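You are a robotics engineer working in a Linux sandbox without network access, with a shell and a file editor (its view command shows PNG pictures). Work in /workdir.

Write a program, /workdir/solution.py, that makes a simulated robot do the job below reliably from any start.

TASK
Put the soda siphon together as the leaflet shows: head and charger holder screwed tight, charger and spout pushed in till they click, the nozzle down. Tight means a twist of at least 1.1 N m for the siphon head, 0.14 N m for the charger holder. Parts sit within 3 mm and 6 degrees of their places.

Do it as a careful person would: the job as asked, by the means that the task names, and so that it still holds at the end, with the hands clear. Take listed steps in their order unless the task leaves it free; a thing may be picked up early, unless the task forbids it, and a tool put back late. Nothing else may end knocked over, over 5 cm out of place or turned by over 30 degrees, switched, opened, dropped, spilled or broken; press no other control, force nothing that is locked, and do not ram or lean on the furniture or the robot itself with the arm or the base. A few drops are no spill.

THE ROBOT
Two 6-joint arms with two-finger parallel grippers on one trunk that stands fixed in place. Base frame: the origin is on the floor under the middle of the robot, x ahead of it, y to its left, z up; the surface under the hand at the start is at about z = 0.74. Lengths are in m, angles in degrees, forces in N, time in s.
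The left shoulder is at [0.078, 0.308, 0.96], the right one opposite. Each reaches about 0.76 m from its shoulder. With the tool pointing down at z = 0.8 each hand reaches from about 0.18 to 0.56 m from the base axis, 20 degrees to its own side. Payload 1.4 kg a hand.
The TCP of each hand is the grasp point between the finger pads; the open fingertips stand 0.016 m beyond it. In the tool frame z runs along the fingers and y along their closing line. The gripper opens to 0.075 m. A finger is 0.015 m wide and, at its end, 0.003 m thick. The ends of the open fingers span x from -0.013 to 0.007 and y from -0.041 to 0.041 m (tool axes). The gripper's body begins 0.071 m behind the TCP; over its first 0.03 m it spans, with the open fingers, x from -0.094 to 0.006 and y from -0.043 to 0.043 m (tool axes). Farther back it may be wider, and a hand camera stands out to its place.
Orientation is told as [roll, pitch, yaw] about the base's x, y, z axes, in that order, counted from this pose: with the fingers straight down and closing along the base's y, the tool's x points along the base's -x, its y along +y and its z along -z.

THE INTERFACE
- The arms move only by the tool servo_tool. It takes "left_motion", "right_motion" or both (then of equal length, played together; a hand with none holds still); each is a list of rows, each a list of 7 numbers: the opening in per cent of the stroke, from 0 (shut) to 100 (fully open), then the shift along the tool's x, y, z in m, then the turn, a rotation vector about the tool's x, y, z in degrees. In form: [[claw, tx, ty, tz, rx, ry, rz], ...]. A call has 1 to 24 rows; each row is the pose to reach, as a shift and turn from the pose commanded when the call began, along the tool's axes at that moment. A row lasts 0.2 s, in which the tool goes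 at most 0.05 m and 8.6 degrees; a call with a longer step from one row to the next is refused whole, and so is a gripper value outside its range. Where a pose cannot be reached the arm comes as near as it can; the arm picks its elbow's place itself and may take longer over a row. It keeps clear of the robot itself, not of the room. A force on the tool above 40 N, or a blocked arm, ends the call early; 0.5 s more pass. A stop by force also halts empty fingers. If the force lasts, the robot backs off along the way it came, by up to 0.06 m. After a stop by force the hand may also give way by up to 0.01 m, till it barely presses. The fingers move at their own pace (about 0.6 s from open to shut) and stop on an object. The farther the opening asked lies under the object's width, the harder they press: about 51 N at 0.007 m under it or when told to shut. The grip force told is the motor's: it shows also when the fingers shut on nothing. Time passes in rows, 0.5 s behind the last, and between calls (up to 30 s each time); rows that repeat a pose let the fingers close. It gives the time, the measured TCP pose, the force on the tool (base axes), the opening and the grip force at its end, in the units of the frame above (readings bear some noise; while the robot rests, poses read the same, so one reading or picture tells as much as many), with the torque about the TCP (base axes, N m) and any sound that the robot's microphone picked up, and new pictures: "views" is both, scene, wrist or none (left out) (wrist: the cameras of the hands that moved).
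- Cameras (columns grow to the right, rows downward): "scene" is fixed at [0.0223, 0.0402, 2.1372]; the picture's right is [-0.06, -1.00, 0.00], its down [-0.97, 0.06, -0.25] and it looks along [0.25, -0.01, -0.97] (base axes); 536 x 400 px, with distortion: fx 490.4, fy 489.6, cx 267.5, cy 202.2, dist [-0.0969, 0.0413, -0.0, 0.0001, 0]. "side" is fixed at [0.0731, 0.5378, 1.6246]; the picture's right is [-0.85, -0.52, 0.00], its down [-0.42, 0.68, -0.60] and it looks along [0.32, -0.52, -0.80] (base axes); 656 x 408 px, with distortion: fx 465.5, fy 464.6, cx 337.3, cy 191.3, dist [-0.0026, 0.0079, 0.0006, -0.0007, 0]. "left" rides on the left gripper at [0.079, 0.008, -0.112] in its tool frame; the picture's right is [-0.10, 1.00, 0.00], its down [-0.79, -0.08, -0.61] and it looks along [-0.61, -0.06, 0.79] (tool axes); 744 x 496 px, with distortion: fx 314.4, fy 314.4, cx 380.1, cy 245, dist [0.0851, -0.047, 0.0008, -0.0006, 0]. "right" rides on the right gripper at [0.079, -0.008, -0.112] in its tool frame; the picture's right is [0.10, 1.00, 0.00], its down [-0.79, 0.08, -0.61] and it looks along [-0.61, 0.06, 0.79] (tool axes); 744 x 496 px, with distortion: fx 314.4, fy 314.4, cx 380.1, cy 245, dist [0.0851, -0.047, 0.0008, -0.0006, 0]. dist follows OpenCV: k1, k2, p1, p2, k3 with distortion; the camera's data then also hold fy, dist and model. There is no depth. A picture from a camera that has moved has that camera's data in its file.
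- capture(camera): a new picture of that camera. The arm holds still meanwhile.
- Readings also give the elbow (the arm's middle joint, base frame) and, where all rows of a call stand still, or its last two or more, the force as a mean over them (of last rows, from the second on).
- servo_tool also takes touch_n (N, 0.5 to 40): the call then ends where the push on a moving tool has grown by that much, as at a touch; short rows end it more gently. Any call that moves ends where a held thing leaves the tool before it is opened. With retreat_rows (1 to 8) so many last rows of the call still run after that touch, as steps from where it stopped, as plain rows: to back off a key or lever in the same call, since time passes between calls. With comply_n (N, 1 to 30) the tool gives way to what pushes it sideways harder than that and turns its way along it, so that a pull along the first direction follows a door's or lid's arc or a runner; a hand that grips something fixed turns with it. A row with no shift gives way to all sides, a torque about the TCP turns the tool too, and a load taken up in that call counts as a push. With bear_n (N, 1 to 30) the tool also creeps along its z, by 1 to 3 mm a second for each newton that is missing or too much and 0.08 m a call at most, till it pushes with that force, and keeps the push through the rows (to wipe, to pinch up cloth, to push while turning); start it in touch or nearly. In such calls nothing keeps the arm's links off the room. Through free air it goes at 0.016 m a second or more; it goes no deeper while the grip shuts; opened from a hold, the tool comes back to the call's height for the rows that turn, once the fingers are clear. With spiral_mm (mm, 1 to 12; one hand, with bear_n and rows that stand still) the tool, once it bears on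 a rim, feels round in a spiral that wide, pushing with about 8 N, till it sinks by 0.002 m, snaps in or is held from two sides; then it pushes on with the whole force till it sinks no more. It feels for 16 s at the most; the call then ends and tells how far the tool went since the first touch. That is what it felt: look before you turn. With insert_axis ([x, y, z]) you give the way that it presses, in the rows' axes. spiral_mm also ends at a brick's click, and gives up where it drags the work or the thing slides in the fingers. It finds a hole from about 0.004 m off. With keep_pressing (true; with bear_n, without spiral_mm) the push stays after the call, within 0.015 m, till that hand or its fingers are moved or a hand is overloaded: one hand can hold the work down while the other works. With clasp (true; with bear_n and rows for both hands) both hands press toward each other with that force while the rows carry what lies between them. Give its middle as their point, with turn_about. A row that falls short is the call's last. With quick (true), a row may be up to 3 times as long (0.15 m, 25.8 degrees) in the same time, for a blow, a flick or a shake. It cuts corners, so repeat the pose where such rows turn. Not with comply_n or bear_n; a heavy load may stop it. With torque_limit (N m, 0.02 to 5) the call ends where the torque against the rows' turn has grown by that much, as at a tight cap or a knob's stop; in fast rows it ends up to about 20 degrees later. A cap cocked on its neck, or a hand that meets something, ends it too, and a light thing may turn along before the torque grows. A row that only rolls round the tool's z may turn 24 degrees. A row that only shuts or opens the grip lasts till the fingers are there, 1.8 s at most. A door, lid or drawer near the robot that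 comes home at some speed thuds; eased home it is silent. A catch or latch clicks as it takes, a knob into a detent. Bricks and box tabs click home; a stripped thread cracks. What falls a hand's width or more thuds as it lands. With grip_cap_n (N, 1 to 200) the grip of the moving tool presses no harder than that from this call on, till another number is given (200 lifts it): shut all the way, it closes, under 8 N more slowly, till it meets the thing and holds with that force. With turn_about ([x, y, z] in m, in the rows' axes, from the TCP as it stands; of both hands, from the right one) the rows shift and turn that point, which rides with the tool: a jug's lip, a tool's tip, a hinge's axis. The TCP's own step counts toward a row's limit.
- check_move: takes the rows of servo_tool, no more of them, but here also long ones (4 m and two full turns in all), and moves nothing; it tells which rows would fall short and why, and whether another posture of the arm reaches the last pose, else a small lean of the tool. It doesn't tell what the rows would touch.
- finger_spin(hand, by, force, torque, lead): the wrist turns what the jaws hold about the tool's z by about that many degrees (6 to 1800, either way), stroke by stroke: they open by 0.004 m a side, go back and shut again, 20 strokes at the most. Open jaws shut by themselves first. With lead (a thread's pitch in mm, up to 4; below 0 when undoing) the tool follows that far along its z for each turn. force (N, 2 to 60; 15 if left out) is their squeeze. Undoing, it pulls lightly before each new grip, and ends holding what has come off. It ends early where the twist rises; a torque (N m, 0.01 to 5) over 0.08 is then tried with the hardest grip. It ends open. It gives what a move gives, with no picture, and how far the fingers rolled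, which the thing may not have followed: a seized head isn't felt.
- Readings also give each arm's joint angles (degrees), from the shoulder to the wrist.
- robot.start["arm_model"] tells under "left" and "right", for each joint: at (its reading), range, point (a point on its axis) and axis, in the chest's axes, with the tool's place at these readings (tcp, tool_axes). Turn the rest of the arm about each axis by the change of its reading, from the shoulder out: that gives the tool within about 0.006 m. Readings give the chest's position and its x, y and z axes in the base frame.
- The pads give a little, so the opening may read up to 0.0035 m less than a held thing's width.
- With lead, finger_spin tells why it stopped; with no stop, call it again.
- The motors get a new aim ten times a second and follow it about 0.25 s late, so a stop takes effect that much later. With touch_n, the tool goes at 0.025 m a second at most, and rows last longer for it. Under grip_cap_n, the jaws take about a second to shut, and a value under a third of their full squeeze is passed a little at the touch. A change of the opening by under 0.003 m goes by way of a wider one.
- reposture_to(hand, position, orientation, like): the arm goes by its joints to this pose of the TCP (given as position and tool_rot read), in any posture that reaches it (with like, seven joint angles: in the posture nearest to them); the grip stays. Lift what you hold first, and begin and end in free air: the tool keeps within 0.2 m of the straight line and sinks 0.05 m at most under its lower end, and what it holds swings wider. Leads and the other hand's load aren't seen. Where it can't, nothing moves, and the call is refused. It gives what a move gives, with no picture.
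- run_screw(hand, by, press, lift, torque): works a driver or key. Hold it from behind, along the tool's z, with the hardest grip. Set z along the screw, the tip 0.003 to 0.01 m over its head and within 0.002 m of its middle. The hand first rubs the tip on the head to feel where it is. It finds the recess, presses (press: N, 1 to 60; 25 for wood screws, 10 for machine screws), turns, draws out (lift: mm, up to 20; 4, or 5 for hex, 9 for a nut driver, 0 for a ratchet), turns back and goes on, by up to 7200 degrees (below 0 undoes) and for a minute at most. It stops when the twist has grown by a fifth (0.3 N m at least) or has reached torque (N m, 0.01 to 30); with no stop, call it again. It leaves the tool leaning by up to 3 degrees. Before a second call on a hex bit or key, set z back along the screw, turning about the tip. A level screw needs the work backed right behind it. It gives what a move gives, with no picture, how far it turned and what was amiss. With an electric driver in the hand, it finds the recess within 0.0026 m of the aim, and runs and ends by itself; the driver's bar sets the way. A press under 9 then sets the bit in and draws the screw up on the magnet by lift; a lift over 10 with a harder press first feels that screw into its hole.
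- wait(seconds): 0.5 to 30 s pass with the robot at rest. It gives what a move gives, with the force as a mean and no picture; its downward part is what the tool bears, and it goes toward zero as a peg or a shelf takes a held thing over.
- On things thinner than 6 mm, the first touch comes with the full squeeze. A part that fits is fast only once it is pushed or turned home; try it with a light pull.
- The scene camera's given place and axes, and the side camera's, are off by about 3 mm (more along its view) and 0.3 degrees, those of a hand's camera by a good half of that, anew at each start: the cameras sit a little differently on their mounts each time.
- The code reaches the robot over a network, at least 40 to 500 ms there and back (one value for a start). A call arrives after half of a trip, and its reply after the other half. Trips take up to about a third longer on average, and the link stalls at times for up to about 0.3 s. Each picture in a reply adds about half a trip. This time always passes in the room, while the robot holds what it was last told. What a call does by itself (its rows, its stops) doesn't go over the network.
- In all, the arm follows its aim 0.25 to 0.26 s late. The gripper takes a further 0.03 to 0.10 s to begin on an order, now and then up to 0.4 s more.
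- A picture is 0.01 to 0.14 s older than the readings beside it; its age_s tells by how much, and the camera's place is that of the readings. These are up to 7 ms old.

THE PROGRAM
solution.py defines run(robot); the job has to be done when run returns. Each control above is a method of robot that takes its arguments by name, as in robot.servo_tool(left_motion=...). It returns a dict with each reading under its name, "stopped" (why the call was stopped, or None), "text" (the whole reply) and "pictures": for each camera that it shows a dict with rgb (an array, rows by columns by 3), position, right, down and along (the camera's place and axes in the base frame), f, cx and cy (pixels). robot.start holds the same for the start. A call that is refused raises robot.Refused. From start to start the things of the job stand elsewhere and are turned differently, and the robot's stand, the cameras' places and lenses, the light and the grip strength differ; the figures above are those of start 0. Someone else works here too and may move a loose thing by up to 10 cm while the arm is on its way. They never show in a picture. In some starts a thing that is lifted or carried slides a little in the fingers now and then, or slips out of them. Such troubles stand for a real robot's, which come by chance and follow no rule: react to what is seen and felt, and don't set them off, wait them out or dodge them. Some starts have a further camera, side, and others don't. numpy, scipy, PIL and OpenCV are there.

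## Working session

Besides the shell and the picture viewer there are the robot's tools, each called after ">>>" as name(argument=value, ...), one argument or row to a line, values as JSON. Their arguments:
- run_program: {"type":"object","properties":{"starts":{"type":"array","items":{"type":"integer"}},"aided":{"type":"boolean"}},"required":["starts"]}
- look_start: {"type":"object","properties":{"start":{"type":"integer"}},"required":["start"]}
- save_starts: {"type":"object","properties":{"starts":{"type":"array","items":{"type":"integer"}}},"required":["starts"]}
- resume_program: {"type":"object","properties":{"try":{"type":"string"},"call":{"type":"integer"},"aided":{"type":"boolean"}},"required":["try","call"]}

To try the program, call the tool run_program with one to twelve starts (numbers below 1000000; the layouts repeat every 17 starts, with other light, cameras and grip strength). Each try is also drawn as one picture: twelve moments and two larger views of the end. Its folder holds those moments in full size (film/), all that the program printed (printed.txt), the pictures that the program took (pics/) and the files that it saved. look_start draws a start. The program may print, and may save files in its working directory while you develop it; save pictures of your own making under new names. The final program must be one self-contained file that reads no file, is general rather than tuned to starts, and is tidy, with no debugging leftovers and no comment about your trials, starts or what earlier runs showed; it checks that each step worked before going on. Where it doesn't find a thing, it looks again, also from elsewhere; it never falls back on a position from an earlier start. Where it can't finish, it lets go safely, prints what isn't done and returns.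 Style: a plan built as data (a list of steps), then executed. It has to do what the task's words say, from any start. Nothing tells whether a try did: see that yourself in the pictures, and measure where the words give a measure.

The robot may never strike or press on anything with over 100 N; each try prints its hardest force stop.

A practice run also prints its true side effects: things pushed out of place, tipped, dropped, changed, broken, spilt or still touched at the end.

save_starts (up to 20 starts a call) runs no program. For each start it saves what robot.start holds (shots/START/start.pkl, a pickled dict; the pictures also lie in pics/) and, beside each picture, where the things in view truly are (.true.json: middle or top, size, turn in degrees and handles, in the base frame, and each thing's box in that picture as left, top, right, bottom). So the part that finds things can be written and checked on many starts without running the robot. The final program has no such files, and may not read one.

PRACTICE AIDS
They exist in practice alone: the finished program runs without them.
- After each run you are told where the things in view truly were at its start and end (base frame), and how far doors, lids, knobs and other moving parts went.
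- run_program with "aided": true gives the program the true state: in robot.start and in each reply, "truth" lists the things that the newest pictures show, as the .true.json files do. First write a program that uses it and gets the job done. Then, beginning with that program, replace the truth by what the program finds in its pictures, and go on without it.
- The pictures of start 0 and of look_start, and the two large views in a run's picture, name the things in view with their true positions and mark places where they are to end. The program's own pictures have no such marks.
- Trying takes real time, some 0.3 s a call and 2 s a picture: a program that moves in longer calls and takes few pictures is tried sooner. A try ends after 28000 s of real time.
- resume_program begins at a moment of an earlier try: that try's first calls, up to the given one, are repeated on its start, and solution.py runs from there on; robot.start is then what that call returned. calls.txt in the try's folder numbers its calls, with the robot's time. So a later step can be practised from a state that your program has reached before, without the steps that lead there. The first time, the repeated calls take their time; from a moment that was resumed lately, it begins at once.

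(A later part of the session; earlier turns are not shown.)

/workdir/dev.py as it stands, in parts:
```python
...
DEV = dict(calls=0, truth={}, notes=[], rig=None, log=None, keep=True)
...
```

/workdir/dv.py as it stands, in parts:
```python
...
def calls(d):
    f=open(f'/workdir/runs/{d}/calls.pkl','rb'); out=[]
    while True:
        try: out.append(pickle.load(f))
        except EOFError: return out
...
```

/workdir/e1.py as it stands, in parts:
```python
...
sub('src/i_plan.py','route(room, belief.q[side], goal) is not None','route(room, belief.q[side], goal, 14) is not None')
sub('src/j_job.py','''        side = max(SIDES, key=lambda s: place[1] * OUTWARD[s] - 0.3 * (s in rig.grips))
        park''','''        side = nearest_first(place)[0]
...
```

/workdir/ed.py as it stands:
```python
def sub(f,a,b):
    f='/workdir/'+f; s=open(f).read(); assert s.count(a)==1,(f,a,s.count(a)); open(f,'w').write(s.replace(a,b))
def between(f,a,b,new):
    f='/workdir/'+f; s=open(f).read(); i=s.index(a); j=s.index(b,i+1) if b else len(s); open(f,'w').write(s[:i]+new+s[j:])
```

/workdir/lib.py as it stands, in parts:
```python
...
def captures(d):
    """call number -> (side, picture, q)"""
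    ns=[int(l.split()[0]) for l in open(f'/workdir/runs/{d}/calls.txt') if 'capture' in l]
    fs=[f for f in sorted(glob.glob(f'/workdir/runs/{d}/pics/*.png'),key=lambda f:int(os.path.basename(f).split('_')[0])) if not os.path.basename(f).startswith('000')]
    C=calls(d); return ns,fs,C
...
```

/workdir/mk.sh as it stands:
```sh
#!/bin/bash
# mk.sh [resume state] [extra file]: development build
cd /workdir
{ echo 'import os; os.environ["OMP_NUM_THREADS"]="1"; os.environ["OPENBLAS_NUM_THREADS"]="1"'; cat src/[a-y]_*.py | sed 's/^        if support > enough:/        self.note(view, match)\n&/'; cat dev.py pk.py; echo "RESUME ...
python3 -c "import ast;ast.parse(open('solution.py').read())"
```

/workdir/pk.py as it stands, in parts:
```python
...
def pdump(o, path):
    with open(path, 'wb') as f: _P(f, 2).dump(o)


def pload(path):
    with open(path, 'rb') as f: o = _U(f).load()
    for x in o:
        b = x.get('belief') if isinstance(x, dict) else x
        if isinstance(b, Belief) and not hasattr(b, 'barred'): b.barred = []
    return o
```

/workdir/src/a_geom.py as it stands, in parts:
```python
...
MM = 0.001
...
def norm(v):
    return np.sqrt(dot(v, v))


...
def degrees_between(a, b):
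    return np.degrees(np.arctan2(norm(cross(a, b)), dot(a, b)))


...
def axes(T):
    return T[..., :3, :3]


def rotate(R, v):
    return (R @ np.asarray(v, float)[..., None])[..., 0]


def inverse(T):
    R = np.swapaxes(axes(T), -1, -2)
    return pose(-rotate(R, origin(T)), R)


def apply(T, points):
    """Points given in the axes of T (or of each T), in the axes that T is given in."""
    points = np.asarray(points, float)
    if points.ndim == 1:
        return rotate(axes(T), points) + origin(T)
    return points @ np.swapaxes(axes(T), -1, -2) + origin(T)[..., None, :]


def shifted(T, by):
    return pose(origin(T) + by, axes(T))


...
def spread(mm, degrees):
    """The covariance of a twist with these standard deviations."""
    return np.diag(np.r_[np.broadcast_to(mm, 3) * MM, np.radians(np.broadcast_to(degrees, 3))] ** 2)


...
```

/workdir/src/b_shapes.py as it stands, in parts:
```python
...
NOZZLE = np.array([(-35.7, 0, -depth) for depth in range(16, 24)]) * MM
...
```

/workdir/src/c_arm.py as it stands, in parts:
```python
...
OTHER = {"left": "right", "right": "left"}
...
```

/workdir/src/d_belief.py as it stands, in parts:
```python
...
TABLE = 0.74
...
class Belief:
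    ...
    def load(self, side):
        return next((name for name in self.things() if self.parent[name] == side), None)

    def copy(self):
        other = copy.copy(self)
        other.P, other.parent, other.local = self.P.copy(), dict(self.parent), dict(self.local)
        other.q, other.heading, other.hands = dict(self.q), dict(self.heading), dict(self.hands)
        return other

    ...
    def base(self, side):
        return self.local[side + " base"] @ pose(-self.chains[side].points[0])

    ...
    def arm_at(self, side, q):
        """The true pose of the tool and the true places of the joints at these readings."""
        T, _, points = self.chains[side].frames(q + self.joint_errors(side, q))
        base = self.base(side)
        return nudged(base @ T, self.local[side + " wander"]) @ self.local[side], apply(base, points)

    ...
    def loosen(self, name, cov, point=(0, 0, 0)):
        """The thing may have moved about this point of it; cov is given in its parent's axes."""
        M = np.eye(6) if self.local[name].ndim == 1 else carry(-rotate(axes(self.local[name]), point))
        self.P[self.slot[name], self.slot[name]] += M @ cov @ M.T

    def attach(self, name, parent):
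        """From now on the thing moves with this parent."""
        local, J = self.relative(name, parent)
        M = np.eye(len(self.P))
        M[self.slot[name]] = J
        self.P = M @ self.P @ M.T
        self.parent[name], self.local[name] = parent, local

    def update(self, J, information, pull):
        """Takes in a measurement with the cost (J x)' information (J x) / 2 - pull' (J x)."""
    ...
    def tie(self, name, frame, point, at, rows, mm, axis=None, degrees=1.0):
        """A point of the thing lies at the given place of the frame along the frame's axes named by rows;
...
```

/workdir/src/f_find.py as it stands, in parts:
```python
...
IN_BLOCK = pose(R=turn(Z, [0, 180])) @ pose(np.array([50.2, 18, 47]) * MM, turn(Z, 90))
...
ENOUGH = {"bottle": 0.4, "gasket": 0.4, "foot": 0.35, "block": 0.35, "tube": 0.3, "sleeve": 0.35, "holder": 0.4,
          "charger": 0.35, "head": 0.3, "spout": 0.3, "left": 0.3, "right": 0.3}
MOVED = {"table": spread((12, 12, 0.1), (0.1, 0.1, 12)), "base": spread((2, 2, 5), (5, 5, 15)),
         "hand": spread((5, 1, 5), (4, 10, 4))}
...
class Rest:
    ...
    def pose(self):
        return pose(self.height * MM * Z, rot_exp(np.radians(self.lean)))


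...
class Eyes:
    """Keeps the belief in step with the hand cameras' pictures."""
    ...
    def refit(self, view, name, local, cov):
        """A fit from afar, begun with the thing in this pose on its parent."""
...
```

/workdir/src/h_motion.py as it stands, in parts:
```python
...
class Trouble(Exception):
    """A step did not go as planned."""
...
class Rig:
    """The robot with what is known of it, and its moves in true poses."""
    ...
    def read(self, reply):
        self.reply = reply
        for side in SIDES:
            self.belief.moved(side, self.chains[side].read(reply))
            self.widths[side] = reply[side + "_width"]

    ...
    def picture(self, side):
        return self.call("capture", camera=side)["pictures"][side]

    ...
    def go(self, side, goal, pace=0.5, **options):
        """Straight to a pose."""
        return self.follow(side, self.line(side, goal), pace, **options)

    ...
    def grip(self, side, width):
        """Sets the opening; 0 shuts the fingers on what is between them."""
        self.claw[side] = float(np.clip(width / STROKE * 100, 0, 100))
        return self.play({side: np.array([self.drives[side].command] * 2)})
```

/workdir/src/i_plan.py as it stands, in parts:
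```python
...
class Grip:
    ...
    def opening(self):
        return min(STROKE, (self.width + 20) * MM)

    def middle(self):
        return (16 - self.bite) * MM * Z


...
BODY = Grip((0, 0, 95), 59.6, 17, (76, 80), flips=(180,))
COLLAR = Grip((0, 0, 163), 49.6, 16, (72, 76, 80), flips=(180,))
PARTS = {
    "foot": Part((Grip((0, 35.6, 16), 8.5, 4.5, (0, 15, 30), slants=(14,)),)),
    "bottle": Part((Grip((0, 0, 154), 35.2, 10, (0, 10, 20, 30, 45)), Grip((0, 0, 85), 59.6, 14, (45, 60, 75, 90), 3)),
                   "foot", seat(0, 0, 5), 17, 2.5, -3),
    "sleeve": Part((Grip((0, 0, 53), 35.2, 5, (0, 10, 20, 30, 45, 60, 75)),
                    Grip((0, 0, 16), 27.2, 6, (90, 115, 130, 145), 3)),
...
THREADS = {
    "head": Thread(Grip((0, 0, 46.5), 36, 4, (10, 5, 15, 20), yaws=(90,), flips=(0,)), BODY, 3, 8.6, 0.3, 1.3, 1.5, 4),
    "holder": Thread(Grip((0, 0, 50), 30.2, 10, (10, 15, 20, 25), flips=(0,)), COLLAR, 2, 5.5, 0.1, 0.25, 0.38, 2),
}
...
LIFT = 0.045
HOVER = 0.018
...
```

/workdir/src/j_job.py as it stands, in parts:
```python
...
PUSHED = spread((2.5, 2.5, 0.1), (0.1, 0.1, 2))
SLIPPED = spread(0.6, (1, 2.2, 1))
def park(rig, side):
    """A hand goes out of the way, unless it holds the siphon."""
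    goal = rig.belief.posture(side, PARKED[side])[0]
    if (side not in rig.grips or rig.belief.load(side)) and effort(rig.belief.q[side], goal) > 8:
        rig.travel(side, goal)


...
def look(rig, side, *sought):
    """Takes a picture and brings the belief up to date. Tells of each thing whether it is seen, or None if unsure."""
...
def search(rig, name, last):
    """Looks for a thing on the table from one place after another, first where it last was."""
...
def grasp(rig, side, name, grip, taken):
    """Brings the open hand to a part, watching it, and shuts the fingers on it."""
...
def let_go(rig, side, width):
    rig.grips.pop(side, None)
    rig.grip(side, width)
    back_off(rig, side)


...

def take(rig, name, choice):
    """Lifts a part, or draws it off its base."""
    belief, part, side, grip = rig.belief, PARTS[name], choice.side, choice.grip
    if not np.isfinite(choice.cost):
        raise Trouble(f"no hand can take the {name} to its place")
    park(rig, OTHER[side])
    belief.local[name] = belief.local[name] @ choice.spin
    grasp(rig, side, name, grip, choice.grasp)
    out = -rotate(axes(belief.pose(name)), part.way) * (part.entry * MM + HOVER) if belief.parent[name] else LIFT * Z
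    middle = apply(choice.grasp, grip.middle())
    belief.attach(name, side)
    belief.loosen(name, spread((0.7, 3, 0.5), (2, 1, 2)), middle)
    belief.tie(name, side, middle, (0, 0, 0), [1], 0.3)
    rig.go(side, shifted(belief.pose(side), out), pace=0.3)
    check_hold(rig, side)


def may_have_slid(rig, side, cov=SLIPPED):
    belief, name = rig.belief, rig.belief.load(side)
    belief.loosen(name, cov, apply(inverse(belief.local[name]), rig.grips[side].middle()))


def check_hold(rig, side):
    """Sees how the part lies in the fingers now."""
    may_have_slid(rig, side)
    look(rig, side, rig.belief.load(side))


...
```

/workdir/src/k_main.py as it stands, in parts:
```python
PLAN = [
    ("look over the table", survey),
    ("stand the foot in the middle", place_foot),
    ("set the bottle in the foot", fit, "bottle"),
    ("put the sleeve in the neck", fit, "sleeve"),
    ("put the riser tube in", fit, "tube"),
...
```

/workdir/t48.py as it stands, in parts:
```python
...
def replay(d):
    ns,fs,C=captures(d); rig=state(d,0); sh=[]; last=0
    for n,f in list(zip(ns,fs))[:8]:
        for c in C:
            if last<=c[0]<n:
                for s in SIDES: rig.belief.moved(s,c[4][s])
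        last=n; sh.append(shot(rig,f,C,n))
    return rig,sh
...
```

```bash
cd /workdir; sed -n 120,200p src/f_find.py; cat src/d_belief.py | sed -n 1,135p; cat dv.py | head -30; head -5 runs/043_start208/calls.txt; ls runs/043_start208/pics | head -5
```

```text
        self.belief.update(match.J, *match.evidence(8 * self.end_on(match)))

    def refit(self, view, name, local, cov):
        """A fit from afar, begun with the thing in this pose on its parent."""
        trial = self.belief.copy()
        trial.local[name] = local
        trial.loosen(name, cov, origin(inverse(local)) if trial.parent[name] in SIDES else SHAPES[name].centre)
        match = self.match(view, name, trial)
        if match.find() and match.draw():
            match.scan(6)
            match.polish()
        return match

    def refits(self, view, name, widely):
        """Fits for a thing that may have moved on the table, in the fingers or on its base. A fallen one may lean
        on another in any way: it is turned about at random, always from the best fit so far."""
        local, parent, middle = self.belief.local[name], self.belief.parent[name], pose(SHAPES[name].centre)
        turns = (0, -20, 20, -40, 40) if name == "head" and widely and parent not in SIDES else (0,)
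        cov = MOVED["hand" if parent in SIDES else "base" if parent else "table"]
        fits = [self.refit(view, name, local @ pose(R=turn(Z, by)), cov) for by in turns]
        if widely and parent is None and local[2, 2] < 0.9 and max(fit.support for fit in fits) < ENOUGH[name] + 0.04:
            for degrees in np.linspace(24, 6, 45):
                start = local @ middle @ pose(R=rot_exp(np.radians(degrees) * CHANCE.normal(size=3))) @ inverse(middle)
                fits.append(self.refit(view, name, start, TUMBLED))
                if fits[-1].support == max(fit.support for fit in fits):
                    local = self.belief.pose(view.camera) @ fits[-1].pose()
        return fits

    def track(self, view, name, widely=False):
        """Refines a known thing. True if it is seen, False if it should show but does not, else None.
        It may also be sought widely."""
        belief, parent = self.belief, self.belief.parent[name]
        match, enough = self.match(view, name), ENOUGH[name] * (0.85 if parent is None else 0.6)
        if not match.find() or match.outline.share < 0.25:
            return None
        plain = match.outline.share > 0.6 and match.blur() < 20
        match.polish()
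        support = match.support * (norm(match.z) < 5.5 and match.outline.share > 0.2)
        loose = parent == view.side or (plain and parent is None and name in SHAPES)
        if support < (0.6 - 0.3 * self.end_on(match) if widely else enough * loose):
            wide = max(self.refits(view, name, widely), key=lambda fit: fit.support)
            if wide.support > max(enough + 0.08, support + 0.1) and wide.outline.share > 0.3 and norm(wide.z) < 4.5:
                belief.P, belief.local, match, support = wide.belief.P, wide.belief.local, wide, wide.support
        if support > enough:
            self.accept(match)
            return True
        return False if plain and support < 0.55 * enough else None

    def guesses(self, view, name, belief):
        """For each likely place of a thing: how many pixels it may be off, and the ways that it may rest there."""
        if name == "spout" and "block" in belief.local:
            for hole in IN_BLOCK:
                yield 6, [(hole, spread((1.5, 1.5, 1), (3, 2, 6)), "block")]
        camera, scene = belief.pose(view.camera), list(scenery(belief, self.widths, view.camera).values())
        for rest in (rest for rest in RESTS[name] if self.mishaps or not rest.fallen):
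            colour, mark, size, turns = (FALLEN_MARKS if rest.fallen and name in FALLEN_MARKS else MARKS)[name]
            yaws = range(0, 360, 15) if rest.fallen and rest.lean[1] < 180 else turns
            poses = pose(TABLE * Z, turn(Z, yaws)) @ rest.pose()
            marks = apply(poses, np.array(mark) * MM)
            cov = spread((60, 60, rest.mm), (rest.degrees, rest.degrees, np.ptp(yaws) / len(yaws)))
            slack = (0.5 + rest.fallen) * size + 3
            for place in patches_of(view, camera, scene, colour, marks[0, 2], size, 3):
                yield (int(4 + slack * MM * view.lens.f[0] / norm(place - origin(camera))),
                       [(T, cov, None) for T in shifted(poses, place - marks)])

    def candidates(self, view, name):
        """Fits at the likely places of a thing, best first. Its colour tells which way round a fallen thing lies."""
        belief, found = self.belief.copy(), []
        belief.forget(name)
        for reach, ways in list(self.guesses(view, name, belief)):
            trials = []
            for way in ways:
                belief.put(name, *way)
                match = self.match(view, name, belief)
                match.start = way
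                if match.draw() and match.outline.share > 0.45:
                    match.scan(reach, bends=len(ways) == 1)
                    trials.append(match)
            trials = sorted(trials, key=lambda m: -m.support)[:3]
            for match, (pixels, bends) in itertools.product(trials, [(5, True), (reach, False)][:1 + self.mishaps]):
                if match.draw():


# ---------------------------------------------------------------- what is known of the poses

TABLE = 0.74
MOUNT = pose(np.array([79.1, -8, -112]) * MM,
             orthonormal(np.array([[0.0979, 0.9952, 0], [-0.7871, 0.0772, -0.6119], [-0.609, 0.0601, 0.7909]]).T))
MOUNTS = {"right": MOUNT, "left": np.diag([1, -1, 1, 1]) @ MOUNT @ np.diag([-1, 1, 1, 1])}
BACKLASH = np.radians([-0.13, -0.04, -0.01, 0, -0.06, -0.08])
WANDER = spread(0.8, 0.15)


class Belief:
    """One Kalman filter over the arms' errors and the poses of all things.

    Each entry has six numbers. A pose is held against its parent: the room (None), a hand or another thing.
    A hand is its arm's base, the joints with their offsets and sag, a wander that changes with the posture,
    and the tool's own offset."""

    def __init__(self, chains):
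        self.chains = chains
        kinds = ("", " base", " offset", " sag", " wander", " camera")
        names = [side + kind for side in SIDES for kind in kinds] + list(SHAPES)
        self.slot = {name: slice(6 * i, 6 * i + 6) for i, name in enumerate(names)}
        self.P = np.zeros((6 * len(names),) * 2)
        self.parent, self.local, self.hands, self.barred, self.leeway = {}, {}, {}, [], 0.0
        self.q = {side: chains[side].zero for side in SIDES}
        self.heading = {side: np.zeros(6) for side in SIDES}
        for side in SIDES:
            self.put(side + " base", pose(chains[side].points[0], turn(Y, -0.95)), spread(8, 0.5))
            self.put(side + " offset", np.zeros(6), spread(np.radians(0.35) / MM, 3.5))
            self.put(side + " sag", np.radians([0, 1.1, 0, 4, 9, 0]), np.diag(np.radians([0, 0.8, 0.8, 3, 5, 0]) ** 2))
            self.put(side + " wander", np.zeros(6), WANDER)
            self.put(side, pose(np.array([1.2, 0, -2]) * MM), spread(2, 0.3))
            self.put(side + " camera", MOUNTS[side], spread(1.5, 0.25), side)
        self.first_doubt = self.P.copy()

    def put(self, name, local, cov, parent=None):
        self.forget(name)
        self.parent[name], self.local[name] = parent, local
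        self.P[self.slot[name], self.slot[name]] = cov

    def forget(self, name):
        self.P[self.slot[name]] = self.P[:, self.slot[name]] = 0
        self.local.pop(name, None)
        self.parent.pop(name, None)

    def things(self):
        return [name for name in SHAPES if name in self.local]

    def root(self, name):
        """The hand that carries a thing, or else the thing that stands on the table under it."""
        while name not in SIDES and self.parent[name]:
            name = self.parent[name]
        return name

    def stack(self, name):
        """The thing and all that stands or falls with it."""
        return [other for other in self.things() if self.root(other) == self.root(name)]

    def load(self, side):
        return next((name for name in self.things() if self.parent[name] == side), None)

    def copy(self):
        other = copy.copy(self)
        other.P, other.parent, other.local = self.P.copy(), dict(self.parent), dict(self.local)
        other.q, other.heading, other.hands = dict(self.q), dict(self.heading), dict(self.hands)
        return other

    # -- hands

    def base(self, side):
        return self.local[side + " base"] @ pose(-self.chains[side].points[0])

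    def joint_errors(self, side, q):
        offset = self.local[side + " offset"] + BACKLASH * self.heading[side]
        return offset + self.local[side + " sag"] * self.chains[side].levers(q + offset)

    def arm_at(self, side, q):
        """The true pose of the tool and the true places of the joints at these readings."""
        T, _, points = self.chains[side].frames(q + self.joint_errors(side, q))
        base = self.base(side)
        return nudged(base @ T, self.local[side + " wander"]) @ self.local[side], apply(base, points)

    def posture(self, side, goal):
        """The readings at which the tool truly has this pose, and the room left to the arm's limits in degrees."""
        chain = self.chains[side]
        flange = nudged(goal @ inverse(self.local[side]), -self.local[side + " wander"])
        bent, spare = chain.solve(inverse(self.base(side)) @ flange)
        q = bent - self.joint_errors(side, bent - self.joint_errors(side, bent))
        room = np.degrees(np.minimum(q - chain.limits[:, 0], chain.limits[:, 1] - q).min(-1))
        return q, np.minimum(room, spare / MM - 3)

    def eased(self, side, goal):
        """The same pose of the tool, leaning by up to 20 degrees where the wrist cannot bend that far."""
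        chain, q = self.chains[side], self.posture(side, goal)[0]
        excess = np.clip(q[..., 3] - np.clip(q[..., 3], *(chain.limits[3] + np.radians([8, -8]))), -0.35, 0.35)
        return pose(origin(goal), rot_exp(-chain.frames(q)[1][..., 3, :] * excess[..., None]) @ axes(goal))

    def moved(self, side, q):
        change = q - self.q[side]
        self.heading[side] = np.where(np.abs(change) > np.radians(0.15), np.sign(change), self.heading[side])
        self.q[side] = q
        self.hands.pop(side, None)
        travel = np.degrees(norm(change * [1, 1, 1, 0.7, 0.7, 0.5]))
        keep, slot = np.exp(-travel / 80 - 0.02 * min(travel, 1)), self.slot[side + " wander"]
        self.local[side + " wander"] = self.local[side + " wander"] * keep
        self.P[slot] *= keep
        self.P[:, slot] *= keep
        self.P[slot, slot] += WANDER * (1 - keep ** 2)

    # -- poses

    def pose(self, name):
        if name is None:
            return np.eye(4)
        if name in SIDES:
            if name not in self.hands:
                self.hands[name] = self.arm_at(name, self.q[name])[0]
            return self.hands[name]
        return self.pose(self.parent[name]) @ self.local[name]

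    def linear(self, name):
        """A pose in the room, and how its twist follows from the filter's entries."""
        J = np.zeros((6, len(self.P)))
        if name is None:
            return np.eye(4), J
        if name in SIDES:
            chain, q, base = self.chains[name], self.q[name], self.local[name + " base"]
            bent = q + self.joint_errors(name, q)
            flange, by_joint = chain.jacobian(bent)
            above = nudged(self.base(name) @ flange, self.local[name + " wander"])
            J[:, self.slot[name + " base"]] = carry(origin(above) - origin(base))
            J[:, self.slot[name + " offset"]] = both(axes(base)) @ by_joint
            J[:, self.slot[name + " sag"]] = both(axes(base)) @ by_joint * chain.levers(bent)
import pickle,glob,numpy as np,cv2
def load(n):
    f=sorted(glob.glob(f'/workdir/runs/{int(n):03d}_*/log.pkl'))[0]
    return pickle.load(open(f,'rb'))
def pics(n,cams=('left','right')):
    st,log=load(n); out=[]
    for name,tag,kw,o in log:
        for c,p in o.get('pictures',{}).items():
            if c in cams: out.append((c,p,o,tag))
    return out
def sheet(ims,cols,name):
    ims=list(ims); H=max(i.shape[0] for i in ims); W=max(i.shape[1] for i in ims)
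    ims=[np.pad(i,((0,H-i.shape[0]),(0,W-i.shape[1]),(0,0))) for i in ims]
    while len(ims)%cols: ims.append(np.zeros_like(ims[0]))
    cv2.imwrite(name,np.vstack([np.hstack(ims[i:i+cols]) for i in range(0,len(ims),cols)])[...,::-1])
def crop(im,cx,cy,w,h,s=2,flip=True):
    x=int(np.clip(cx-w/2,0,im.shape[1]-w)); y=int(np.clip(cy-h/2,0,im.shape[0]-h))
    c=cv2.resize(im[y:y+h,x:x+w],None,fx=s,fy=s,interpolation=cv2.INTER_CUBIC)
    return np.ascontiguousarray(c[::-1,::-1]) if flip else c
def load(n,s='*'):
    f=sorted(glob.glob(f'/workdir/runs/{int(n):03d}_start{s}/log.pkl'))[0]
    return pickle.load(open(f,'rb'))
def grid(im,x0,y0,w,h,s,step=20,gamma=0.6):
    c=cv2.resize((255*(im[y0:y0+h,x0:x0+w]/255.)**gamma).astype(np.uint8),None,fx=s,fy=s,interpolation=cv2.INTER_CUBIC)
    for x in range((x0+step-1)//step*step,x0+w,step):
        for y in range((y0+step-1)//step*step,y0+h,step):
            cv2.circle(c,(int((x-x0+.5)*s),int((y-y0+.5)*s)),1,(255,0,0),-1)
        cv2.putText(c,str(x),(int((x-x0+.5)*s)-12,10),0,0.38,(0,0,255),1)
    for y in range((y0+step-1)//step*step,y0+h,step): cv2.putText(c,str(y),(0,int((y-y0+.5)*s)+4),0,0.38,(0,0,255),1)
    return c
1 2.5 s servo_tool
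2 6.0 s servo_tool
3 7.5 s servo_tool
4 7.7 s capture
5 9.9 s servo_tool
000_left.json
000_left.png
000_right.json
000_right.png
000_scene.json
```

```bash
cd /workdir; cat > replay.py <<'EOF'
# replay.py RUN STEP CALL action args : state at the end of that call, from the logged replies
from lib import *
import sys
d,step,upto=sys.argv[1],sys.argv[2],int(sys.argv[3])
s,n,tr,i=pload(f'runs/{d}/state{step}.pkl'); rig=Rig.__new__(Rig); vars(rig).update(s)
known=[BODY,COLLAR]+[g for p in PARTS.values() for g in p.grips]+[t.grip for t in THREADS.values()]
rig.grips={s:min(known,key=lambda k:(k!=g,k.at!=g.at)) for s,g in rig.grips.items()}
ns,fs,C=captures(d); C={c[0]:c for c in C}; F=dict(zip(ns,fs))
class Stop(BaseException): pass
class Fake:
    Refused=KeyError
    def step(self):
        global n
        if n==upto: raise Stop
        n+=1
    def servo_tool(self,**kw):
        self.step()
        k=[k for k in kw if k.endswith('motion')][0]
        print(n,np.abs(np.array(kw[k])[-1]-np.array(C[n][2][k])[-1]).max().round(4),end='; ')
        return C[n][3]
    def capture(self,camera):
        self.step()
        p=json.load(open(F[n][:-4]+'.json')); p['rgb']=cv2.imread(F[n])[...,::-1].copy()
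        return {'pictures':{camera:p}}
rig.robot=Fake(); rig.reply=C[max(k for k in C if k<=n)][3]
try: globals()[sys.argv[4]](rig,*sys.argv[5:])
except Stop: pass
pdump(({k:v for k,v in vars(rig).items() if k not in('robot','reply')},n,tr,i),f'runs/{d}/stateR{upto}.pkl'); print('\n',rig.grips.keys(),rig.belief.parent)
EOF
python3 replay.py 043_start208 10 386 fit spout; sed -n 135,189p src/d_belief.py; sed -n 200,326p src/f_find.py | grep -n "def track_all" -A22; grep -n "^LIFT\|^HOVER\|^STAND_OFF" src/*.py
```

```text
367 0.0; 368 0.0; 370 0.0; 372 0.0; 373 0.0; 374 0.0; 375 0.0; 376 0.0; 378 0.0; 380 0.0; 382 0.0; 383 0.0; 384 0.0; 385 0.0; 386 0.0; 
 dict_keys(['left', 'right']) {'left base': None, 'left offset': None, 'left sag': None, 'left wander': None, 'left': None, 'left camera': 'left', 'right base': None, 'right offset': None, 'right sag': None, 'right wander': None, 'right': None, 'right camera': 'right', 'gasket': 'tube', 'foot': None, 'bottle': 'foot', 'block': None, 'leaflet': None, 'spout': 'right', 'tube': 'sleeve', 'head': 'bottle', 'charger': None, 'holder': None, 'sleeve': 'bottle'}
            J[:, self.slot[name + " sag"]] = both(axes(base)) @ by_joint * chain.levers(bent)
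            J[:, self.slot[name + " wander"]] = np.eye(6)
        else:
            above, J = self.linear(self.parent[name])
        T = above @ self.local[name]
        J = carry(origin(T) - origin(above)) @ J
        J[:, self.slot[name]] += both(axes(above))
        return T, J

    def relative(self, name, frame):
        """A pose in the axes of another, and how its twist in those axes follows from the entries."""
        (T, J), (F, K) = self.linear(name), self.linear(frame)
        return inverse(F) @ T, both(axes(F).T) @ (J - carry(origin(T) - origin(F)) @ K)

    def doubt(self, name, frame):
        """The covariance of a thing's origin, in the axes of another."""
        J = self.relative(name, frame)[1][:3]
        return J @ self.P @ J.T

    def loosen(self, name, cov, point=(0, 0, 0)):
        """The thing may have moved about this point of it; cov is given in its parent's axes."""
        M = np.eye(6) if self.local[name].ndim == 1 else carry(-rotate(axes(self.local[name]), point))
        self.P[self.slot[name], self.slot[name]] += M @ cov @ M.T

    def attach(self, name, parent):
        """From now on the thing moves with this parent."""
        local, J = self.relative(name, parent)
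        M = np.eye(len(self.P))
        M[self.slot[name]] = J
        self.P = M @ self.P @ M.T
        self.parent[name], self.local[name] = parent, local

    def update(self, J, information, pull):
        """Takes in a measurement with the cost (J x)' information (J x) / 2 - pull' (J x)."""
        PJ = self.P @ J.T
        gain = PJ @ np.linalg.inv(np.eye(len(J)) + information @ J @ PJ)
        step = gain @ pull
        self.P = self.P - gain @ information @ PJ.T
        self.P, self.hands = (self.P + self.P.T) / 2, {}
        for name, local in self.local.items():
            own = step[self.slot[name]]
            self.local[name] = local + own if local.ndim == 1 else nudged(local, own)

    def tie(self, name, frame, point, at, rows, mm, axis=None, degrees=1.0):
        """A point of the thing lies at the given place of the frame along the frame's axes named by rows;
        axis = (direction in the thing, direction in the frame) makes these two agree as well."""
        T, J = self.relative(name, frame)
        J = carry(rotate(axes(T), point)) @ J
        information, error = np.zeros((6, 6)), np.r_[np.asarray(at) - apply(T, point), 0, 0, 0]
        information[rows, rows] = (np.asarray(mm) * MM) ** -2
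        if axis is not None:
            now, wanted = rotate(axes(T), axis[0]), unit(axis[1])
            error[3:] = unit(cross(now, wanted)) * np.radians(degrees_between(now, wanted))
            information[3:, 3:] = (np.eye(3) - np.outer(wanted, wanted)) / np.radians(degrees) ** 2
        self.update(J, information, information @ error)
15:    def track_all(self, view, sought=()):
16-        """Refines the known things, the surest to be told first; returns what was told of each."""
17-        seen = {name: self.track(view, name, name in sought) for name in MARKS if name in self.belief.local}
18-        for name, verdict in seen.items():
19-            self.misses[name] = 0 if verdict else self.misses[name] + (verdict is False)
20-        return seen
21-
22-    def track_fingers(self, view):
23-        """The fingers show where the camera sits on its hand."""
24-        return self.track(view, view.side)
25-
26-
27-class Shot:
28-    """A picture with the postures that it was taken in."""
29-
30-    def __init__(self, eyes, side, picture):
31-        self.side, self.picture = side, picture
32-        self.q, self.heading = dict(eyes.belief.q), dict(eyes.belief.heading)
33-
34-    def recall(self, eyes):
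35-        for side in SIDES:
36-            eyes.belief.moved(side, self.q[side])
37-        eyes.belief.heading = dict(self.heading)
src/i_plan.py:114:STAND_OFF = 0.055
src/i_plan.py:115:LIFT = 0.045
src/i_plan.py:116:HOVER = 0.018
```

```bash
cd /workdir; cat > e7.py <<'EOF'
from ed import sub
sub('src/j_job.py','''def take(rig, name, choice):
    """Lifts a part, or draws it off its base."""
''','''def block_hangs(rig, side, low):
    """Whether the block has come up with the hand since that was low: it shows better so than on the table."""
    view, stood = rig.eyes.view(side, rig.picture(side)), rig.belief.pose("block")
    hanging = rig.eyes.refit(view, "block", rig.belief.pose(side) @ inverse(low) @ stood, spread(5, 6))
    return hanging.support > max(rig.eyes.refit(view, "block", stood, MOVED["table"]).support + 0.05, ENOUGH["block"])


def take(rig, name, choice):
    """Lifts a part, or draws it off its base. A spout that jams in its block is put back, to be taken anew."""
''')
sub('src/j_job.py','''    middle = apply(choice.grasp, grip.middle())
    belief.attach(name, side)
''','''    middle, low = apply(choice.grasp, grip.middle()), belief.pose(side)
    belief.attach(name, side)
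''')
sub('src/j_job.py','''    rig.go(side, shifted(belief.pose(side), out), pace=0.3)
    check_hold(rig, side)
''','''    rig.go(side, shifted(low, out), pace=0.3)
    if name == "spout" and block_hangs(rig, side, low):
        rig.go(side, low, pace=0.15, free=False)
        belief.attach(name, None)
        let_go(rig, side, grip.opening())
        for thing in ("block", name):
            belief.loosen(thing, PUSHED + SLIPPED * (thing == name))
        look(rig, side, "block", name)
        raise Trouble("the spout jams in its block")
    check_hold(rig, side)
''')
EOF
PYTHONPATH=. python3 e7.py; cat > t74.py <<'EOF'
from lib import *
import re
from multiprocessing import Pool
jobs=[]
for f in sorted(glob.glob('runs/*/log.txt')):
    L=open(f).read().split('\n')
    for i,l in enumerate(L):
        if 'TAKE spout' in l:
            seg=L[i:i+30]
            k=[j for j,x in enumerate(seg) if 'spout in hand' in x]
            if k and 'TROUBLE' not in ''.join(seg[:k[0]]): jobs.append((f[5:-8],int(re.search(r'#(\d+)',seg[k[0]-1]).group(1))))
def one(job):
    d,n=job
    f=f'runs/{d}/v{n:03d}.pkl'
    if not os.path.exists(f): return None
    b,w,grey,side,p,jpg=pload(f); p['rgb']=cv2.imdecode(jpg,1)
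    C={c[0]:c for c in calls(d)}
    low=b.arm_at(side,C[n-2][4][side])[0]
    eyes=Eyes(b,w,grey); view=eyes.view(side,p); stood=b.pose('block'); t=time.time()
    h=eyes.refit(view,'block',b.pose(side)@inverse(low)@stood,spread(5,6)); s=eyes.refit(view,'block',stood,MOVED['table'])
    T=b.pose(view.camera)@h.pose()
    return f'{d} {n} hang {h.support:.2f}/{norm(h.z):.0f} z {(T[2,3]-TABLE)*1000:.0f} tilt {degrees_between(T[:3,2],Z):.0f} stand {s.support:.2f} '+'HANG'*(h.support>max(s.support+.05,.35))
with Pool(4) as P: print(' | '.join(r for r in P.map(one,jobs) if r))
EOF
nproc; python3 t74.py
```

```text
2
024_start9 410 hang 0.38/2 z 38 tilt 3 stand 0.78  | 027_start0 389 hang 0.38/3 z 39 tilt 3 stand 0.81  | 027_start13 348 hang 0.39/3 z 37 tilt 3 stand 0.82  | 028_start21 514 hang 0.26/4 z 37 tilt 3 stand 0.81  | 028_start24 397 hang 0.38/3 z 39 tilt 2 stand 0.78  | 028_start28 375 hang 0.37/2 z 43 tilt 4 stand 0.76  | 029_start21 486 hang 0.37/3 z 39 tilt 2 stand 0.78  | 029_start35 413 hang 0.39/3 z 40 tilt 2 stand 0.82  | 030_start20 379 hang 0.33/2 z 43 tilt 2 stand 0.71  | 030_start40 372 hang 0.39/3 z 39 tilt 1 stand 0.82  | 030_start42 393 hang 0.37/3 z 40 tilt 2 stand 0.78  | 030_start44 420 hang 0.41/3 z 39 tilt 2 stand 0.76  | 031_start20 370 hang 0.35/2 z 42 tilt 2 stand 0.73  | 031_start36 385 hang 0.40/2 z 36 tilt 3 stand 0.79  | 031_start39 421 hang 0.38/3 z 40 tilt 2 stand 0.82  | 031_start43 386 hang 0.40/3 z 39 tilt 2 stand 0.83  | 031_start46 377 hang 0.37/3 z 37 tilt 3 stand 0.72  | 031_start48 393 hang 0.37/3 z 39 tilt 2 stand 0.80  | 031_start49 396 hang 0.37/3 z 36 tilt 4 stand 0.71  | 031_start50 394 hang 0.34/3 z 39 tilt 2 stand 0.78  | 032_start34 435 hang 0.39/3 z 39 tilt 2 stand 0.80  | 032_start52 483 hang 0.38/3 z 40 tilt 2 stand 0.80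  | 032_start52 518 hang 0.50/4 z 32 tilt 3 stand 0.79  | 032_start52 535 hang 0.15/6 z 19 tilt 10 stand 0.82  | 033_start47 385 hang 0.37/3 z 42 tilt 2 stand 0.81  | 033_start53 355 hang 0.40/3 z 36 tilt 2 stand 0.81  | 033_start53 403 hang 0.54/2 z 39 tilt 1 stand 0.56  | 033_start53 424 hang 0.31/1 z 43 tilt 3 stand 0.82  | 033_start53 452 hang 0.31/2 z 41 tilt 4 stand 0.81  | 033_start54 440 hang 0.40/0 z 45 tilt 1 stand 0.57  | 033_start54 471 hang 0.48/0 z 46 tilt 1 stand 0.49  | 033_start54 500 hang 0.48/1 z 45 tilt 1 stand 0.47  | 033_start54 531 hang 0.46/1 z 45 tilt 2 stand 0.49  | 033_start54 562 hang 0.46/1 z 46 tilt 1 stand 0.51  | 033_start54 592 hang 0.43/4 z 39 tilt 4 stand 0.74  | 033_start54 621 hang 0.28/4 z 36 tilt 19 stand 0.78  | 033_start54 652 hang 0.49/0 z 44 tilt 0 stand 0.49  | 033_start59 456 hang 0.34/3 z 39 tilt 2 stand 0.74  | 033_start60 434 hang 0.38/2 z 38 tilt 2 stand 0.79  | 033_start63 485 hang 0.46/5 z 28 tilt 14 stand 0.55  | 033_start63 506 hang 0.39/2 z 36 tilt 3 stand 0.78  | 033_start64 441 hang 0.18/4 z 35 tilt 20 stand 0.68  | 033_start64 462 hang 0.46/5 z 28 tilt 18 stand 0.75  | 033_start64 487 hang 0.42/2 z 42 tilt 8 stand 0.56  | 033_start64 516 hang 0.54/4 z 32 tilt 21 stand 0.56  | 033_start64 531 hang 0.57/4 z 35 tilt 23 stand 0.42 HANG | 033_start64 546 hang 0.60/4 z 33 tilt 22 stand 0.65  | 033_start64 561 hang 0.36/1 z 42 tilt 6 stand 0.73  | 033_start64 577 hang 0.39/2 z 44 tilt 9 stand 0.61  | 033_start66 463 hang 0.28/4 z 29 tilt 16 stand 0.39  | 033_start66 483 hang 0.34/1 z 44 tilt 4 stand 0.60  | 033_start67 509 hang 0.38/3 z 39 tilt 2 stand 0.82  | 035_start47 508 hang 0.37/3 z 40 tilt 2 stand 0.80  | 035_start60 267 hang 0.37/3 z 39 tilt 2 stand 0.79  | 036_start68 530 hang 0.35/3 z 38 tilt 3 stand 0.78  | 036_start69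 410 hang 0.39/3 z 38 tilt 2 stand 0.83  | 036_start69 455 hang 0.42/5 z 32 tilt 0 stand 0.89  | 036_start69 477 hang 0.73/3 z 34 tilt 12 stand 0.55 HANG | 036_start69 497 hang 0.43/1 z 41 tilt 2 stand 0.69  | 036_start69 519 hang 0.29/4 z 36 tilt 7 stand 0.78  | 036_start71 431 hang 0.34/2 z 44 tilt 2 stand 0.72  | 036_start72 408 hang 0.36/3 z 36 tilt 3 stand 0.78  | 036_start72 451 hang 0.16/2 z 29 tilt 3 stand 0.72  | 036_start72 470 hang 0.00/0 z 39 tilt 2 stand 0.00  | 036_start72 492 hang 0.23/3 z 40 tilt 2 stand 0.70  | 036_start73 459 hang 0.36/2 z 43 tilt 3 stand 0.76  | 036_start73 479 hang 0.32/1 z 39 tilt 3 stand 0.76  | 036_start73 496 hang 0.30/2 z 39 tilt 5 stand 0.68  | 036_start73 534 hang 0.32/1 z 43 tilt 4 stand 0.75  | 036_start73 554 hang 0.30/2 z 42 tilt 4 stand 0.68  | 036_start73 573 hang 0.34/2 z 40 tilt 6 stand 0.73  | 036_start73 612 hang 0.32/1 z 41 tilt 4 stand 0.77  | 036_start73 630 hang 0.34/1 z 42 tilt 4 stand 0.77  | 036_start73 646 hang 0.33/2 z 40 tilt 5 stand 0.74  | 036_start73 681 hang 0.29/1 z 45 tilt 4 stand 0.73  | 036_start73 698 hang 0.32/2 z 43 tilt 3 stand 0.75  | 036_start73 716 hang 0.32/2 z 44 tilt 4 stand 0.72  | 036_start73 751 hang 0.32/1 z 43 tilt 4 stand 0.74  | 036_start73 768 hang 0.30/1 z 42 tilt 3 stand 0.70  | 036_start73 784 hang 0.32/1 z 40 tilt 4 stand 0.76  | 036_start73 813 hang 0.34/3 z 38 tilt 5 stand 0.65  | 036_start73 853 hang 0.34/2 z 44 tilt 0 stand 0.64  | 036_start73 912 hang 0.40/2 z 53 tilt 8 stand 0.71  | 036_start74 366 hang 0.40/3 z 36 tilt 1 stand 0.81  | 036_start74 403 hang 0.09/1 z 36 tilt 6 stand 0.67  | 036_start74 425 hang 0.36/4 z 29 tilt 6 stand 0.78  | 036_start79 429 hang 0.38/2 z 39 tilt 3 stand 0.77  | 037_start81 362 hang 0.38/3 z 42 tilt 3 stand 0.81  | 037_start82 377 hang 0.38/3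 z 40 tilt 2 stand 0.83  | 037_start83 369 hang 0.38/3 z 41 tilt 2 stand 0.77  | 037_start84 358 hang 0.38/3 z 39 tilt 2 stand 0.80  | 037_start85 521 hang 0.38/3 z 39 tilt 2 stand 0.78  | 037_start86 406 hang 0.41/3 z 36 tilt 2 stand 0.82  | 037_start87 416 hang 0.38/3 z 37 tilt 2 stand 0.78  | 037_start88 401 hang 0.36/2 z 43 tilt 2 stand 0.78  | 037_start89 390 hang 0.37/3 z 40 tilt 4 stand 0.81  | 037_start90 364 hang 0.38/3 z 40 tilt 3 stand 0.80  | 037_start96 394 hang 0.35/2 z 44 tilt 2 stand 0.73  | 038_start203 379 hang 0.37/2 z 41 tilt 2 stand 0.80  | 038_start204 373 hang 0.38/3 z 41 tilt 2 stand 0.83  | 038_start205 417 hang 0.38/3 z 39 tilt 3 stand 0.81  | 038_start215 376 hang 0.39/2 z 41 tilt 4 stand 0.78  | 038_start91 394 hang 0.39/3 z 38 tilt 2 stand 0.82  | 038_start92 402 hang 0.37/3 z 39 tilt 3 stand 0.79  | 038_start93 376 hang 0.36/3 z 41 tilt 4 stand 0.78  | 038_start94 394 hang 0.38/3 z 39 tilt 2 stand 0.81  | 038_start95 365 hang 0.37/3 z 41 tilt 2 stand 0.75  | 038_start97 360 hang 0.39/4 z 38 tilt 2 stand 0.76  | 038_start98 379 hang 0.38/3 z 40 tilt 2 stand 0.81  | 038_start99 402 hang 0.36/3 z 38 tilt 3 stand 0.79  | 040_start100 385 hang 0.39/3 z 40 tilt 2 stand 0.77  | 040_start219 373 hang 0.39/3 z 39 tilt 2 stand 0.73  | 040_start236 380 hang 0.36/3 z 41 tilt 1 stand 0.72  | 043_start206 445 hang 0.37/2 z 37 tilt 3 stand 0.78  | 043_start208 388 hang 0.62/3 z 33 tilt 2 stand 0.43 HANG | 043_start209 426 hang 0.41/2 z 40 tilt 2 stand 0.83  | 043_start210 365 hang 0.41/3 z 34 tilt 2 stand 0.81  | 043_start211 485 hang 0.40/2 z 40 tilt 2 stand 0.81  | 043_start212 485 hang 0.35/3 z 36 tilt 3 stand 0.81  | 043_start213 377 hang 0.36/3 z 39 tilt 1 stand 0.78  | 043_start214 439 hang 0.22/4 z 36 tilt 20 stand 0.75  | 043_start214 479 hang 0.39/4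 z 34 tilt 13 stand 0.56  | 043_start214 504 hang 0.00/0 z 48 tilt 0 stand 0.00  | 043_start214 523 hang 0.00/0 z 45 tilt 0 stand 0.00  | 043_start214 548 hang 0.29/0 z 47 tilt 2 stand 0.71  | 043_start216 368 hang 0.37/3 z 40 tilt 2 stand 0.70  | 043_start217 371 hang 0.38/3 z 42 tilt 2 stand 0.78  | 043_start218 500 hang 0.37/3 z 37 tilt 3 stand 0.78 
```

```bash
cd /workdir; cat > e8.py <<'EOF'
from ed import sub
s=open('src/j_job.py').read()
a=s.index('def block_hangs'); b=s.index('def may_have_slid')
s=s[:a]+'''def spout_in_block(belief):
    holes = apply(belief.pose("block") @ IN_BLOCK, NOZZLE[0])
    return norm(holes - apply(belief.pose("spout"), NOZZLE[0])).min() < 0.012


def check_block(rig, side, low):
    """The nozzle may jam in its hole as the hand rises from low. Then the block shows better lifted
    than on the table, and both are put back."""
    belief = rig.belief
    view, stood = rig.eyes.view(side, rig.picture(side)), belief.pose("block")
    lifted = rig.eyes.refit(view, "block", belief.pose(side) @ inverse(low) @ stood, spread(5, 6))
    if lifted.support > max(rig.eyes.refit(view, "block", stood, MOVED["table"]).support - 0.1, ENOUGH["block"]):
        rig.go(side, low, pace=0.15, free=False)
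        belief.attach("spout", None)
        let_go(rig, side, rig.grips[side].opening())
        belief.loosen("block", PUSHED * 4)
        belief.loosen("spout", spread(2, 3))
        look(rig, side, "block", "spout")
        raise Trouble("the spout jams in its block")


def take(rig, name, choice):
    """Lifts a part, or draws it off its base."""
    belief, part, side, grip = rig.belief, PARTS[name], choice.side, choice.grip
    if not np.isfinite(choice.cost):
        raise Trouble(f"no hand can take the {name} to its place")
    park(rig, OTHER[side])
    belief.local[name] = belief.local[name] @ choice.spin
    grasp(rig, side, name, grip, choice.grasp)
    out = -rotate(axes(belief.pose(name)), part.way) * (part.entry * MM + HOVER) if belief.parent[name] else LIFT * Z
    middle, low = apply(choice.grasp, grip.middle()), belief.pose(side)
    from_block = name == "spout" and spout_in_block(belief)
    belief.attach(name, side)
    belief.loosen(name, spread((0.7, 3, 0.5), (2, 1, 2)), middle)
    belief.tie(name, side, middle, (0, 0, 0), [1], 0.3)
    rig.go(side, shifted(low, out), pace=0.3)
    if from_block:
        check_block(rig, side, low)
    check_hold(rig, side)


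'''+s[b:]
open('src/j_job.py','w').write(s)
EOF
PYTHONPATH=. python3 e8.py; cat > x12.py <<'EOF'


def lift(rig):
    side = "right"
    if DEV.get('did'): return
    DEV['did'] = 1
    low = rig.belief.pose(side)
    L('   inblock', spout_in_block(rig.belief))
    rig.go(side, shifted(low, LIFT * Z), pace=0.3)
    try: check_block(rig, side, low)
    finally: L('   BLOCK', DEV['truth']['block'])
    check_hold(rig, side)


PLAN[9:] = [None, ("", lift), PLAN[9]]
EOF
./mk.sh 043_start208/stateR386.pkl x12.py
```

```text
(no output)
```

>>> resume_program(
  try="043_start208",
  call=386,
  aided=true,
)

```text
start 208: the program ran to its end; ended at 798 s after 40 calls; force stops 0; side effects: siphon head is still touched; picture: runs/044_start208/film.png
truly, at the start (base frame, m): siphon foot middle [0.364, -0.025, 0.751], turned -167.0 degrees; siphon bottle middle [0.482, 0.119, 0.822], turned 11.0 degrees; neck sleeve middle [0.265, -0.057, 0.768], turned 164.0 degrees; riser tube middle [0.513, -0.473, 0.75], turned -177.0 degrees; head gasket middle [0.276, 0.126, 0.743], turned -23.0 degrees; siphon head middle [0.46, -0.204, 0.774], turned -73.0 degrees; siphon spout middle [0.351, -0.302, 0.778], turned -90.0 degrees; soda charger middle [0.347, -0.11, 0.772], turned 10.0 degrees; charger holder middle [0.232, -0.269, 0.777], turned -88.0 degrees; drying block middle [0.349, -0.252, 0.76], turned -90.0 degrees; gold strainer lid middle [0.365, 0.38, 0.764], turned -90.0 degrees; leaflet middle [0.644, -0.12, 0.873], turned -90.0 degrees; ice block middle [0.26, 0.42, 0.757], turned -96.0 degrees; gold shaker cap middle [0.46, 0.38, 0.751], turned -90.0 degrees
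truly, at the end (base frame, m): siphon foot middle [0.265, -0.057, 0.751], turned 163.0 degrees; siphon bottle middle [0.264, -0.057, 0.828], turned -1.0 degrees; neck sleeve middle [0.263, -0.057, 0.888], turned -45.0 degrees; riser tube middle [0.263, -0.057, 0.852], turned 132.0 degrees; head gasket middle [0.263, -0.057, 0.925], turned 13.0 degrees; siphon head middle [0.288, -0.059, 0.933], turned -39.0 degrees; siphon spout middle [0.233, -0.095, 0.933], turned -39.0 degrees; soda charger middle [0.347, -0.11, 0.772], turned 10.0 degrees; charger holder middle [0.232, -0.269, 0.777], turned -88.0 degrees; drying block middle [0.352, -0.197, 0.76], turned -74.0 degrees; leaflet middle [0.644, -0.12, 0.873], turned -90.0 degrees
CRASH KeyError(None)
#397 None
```

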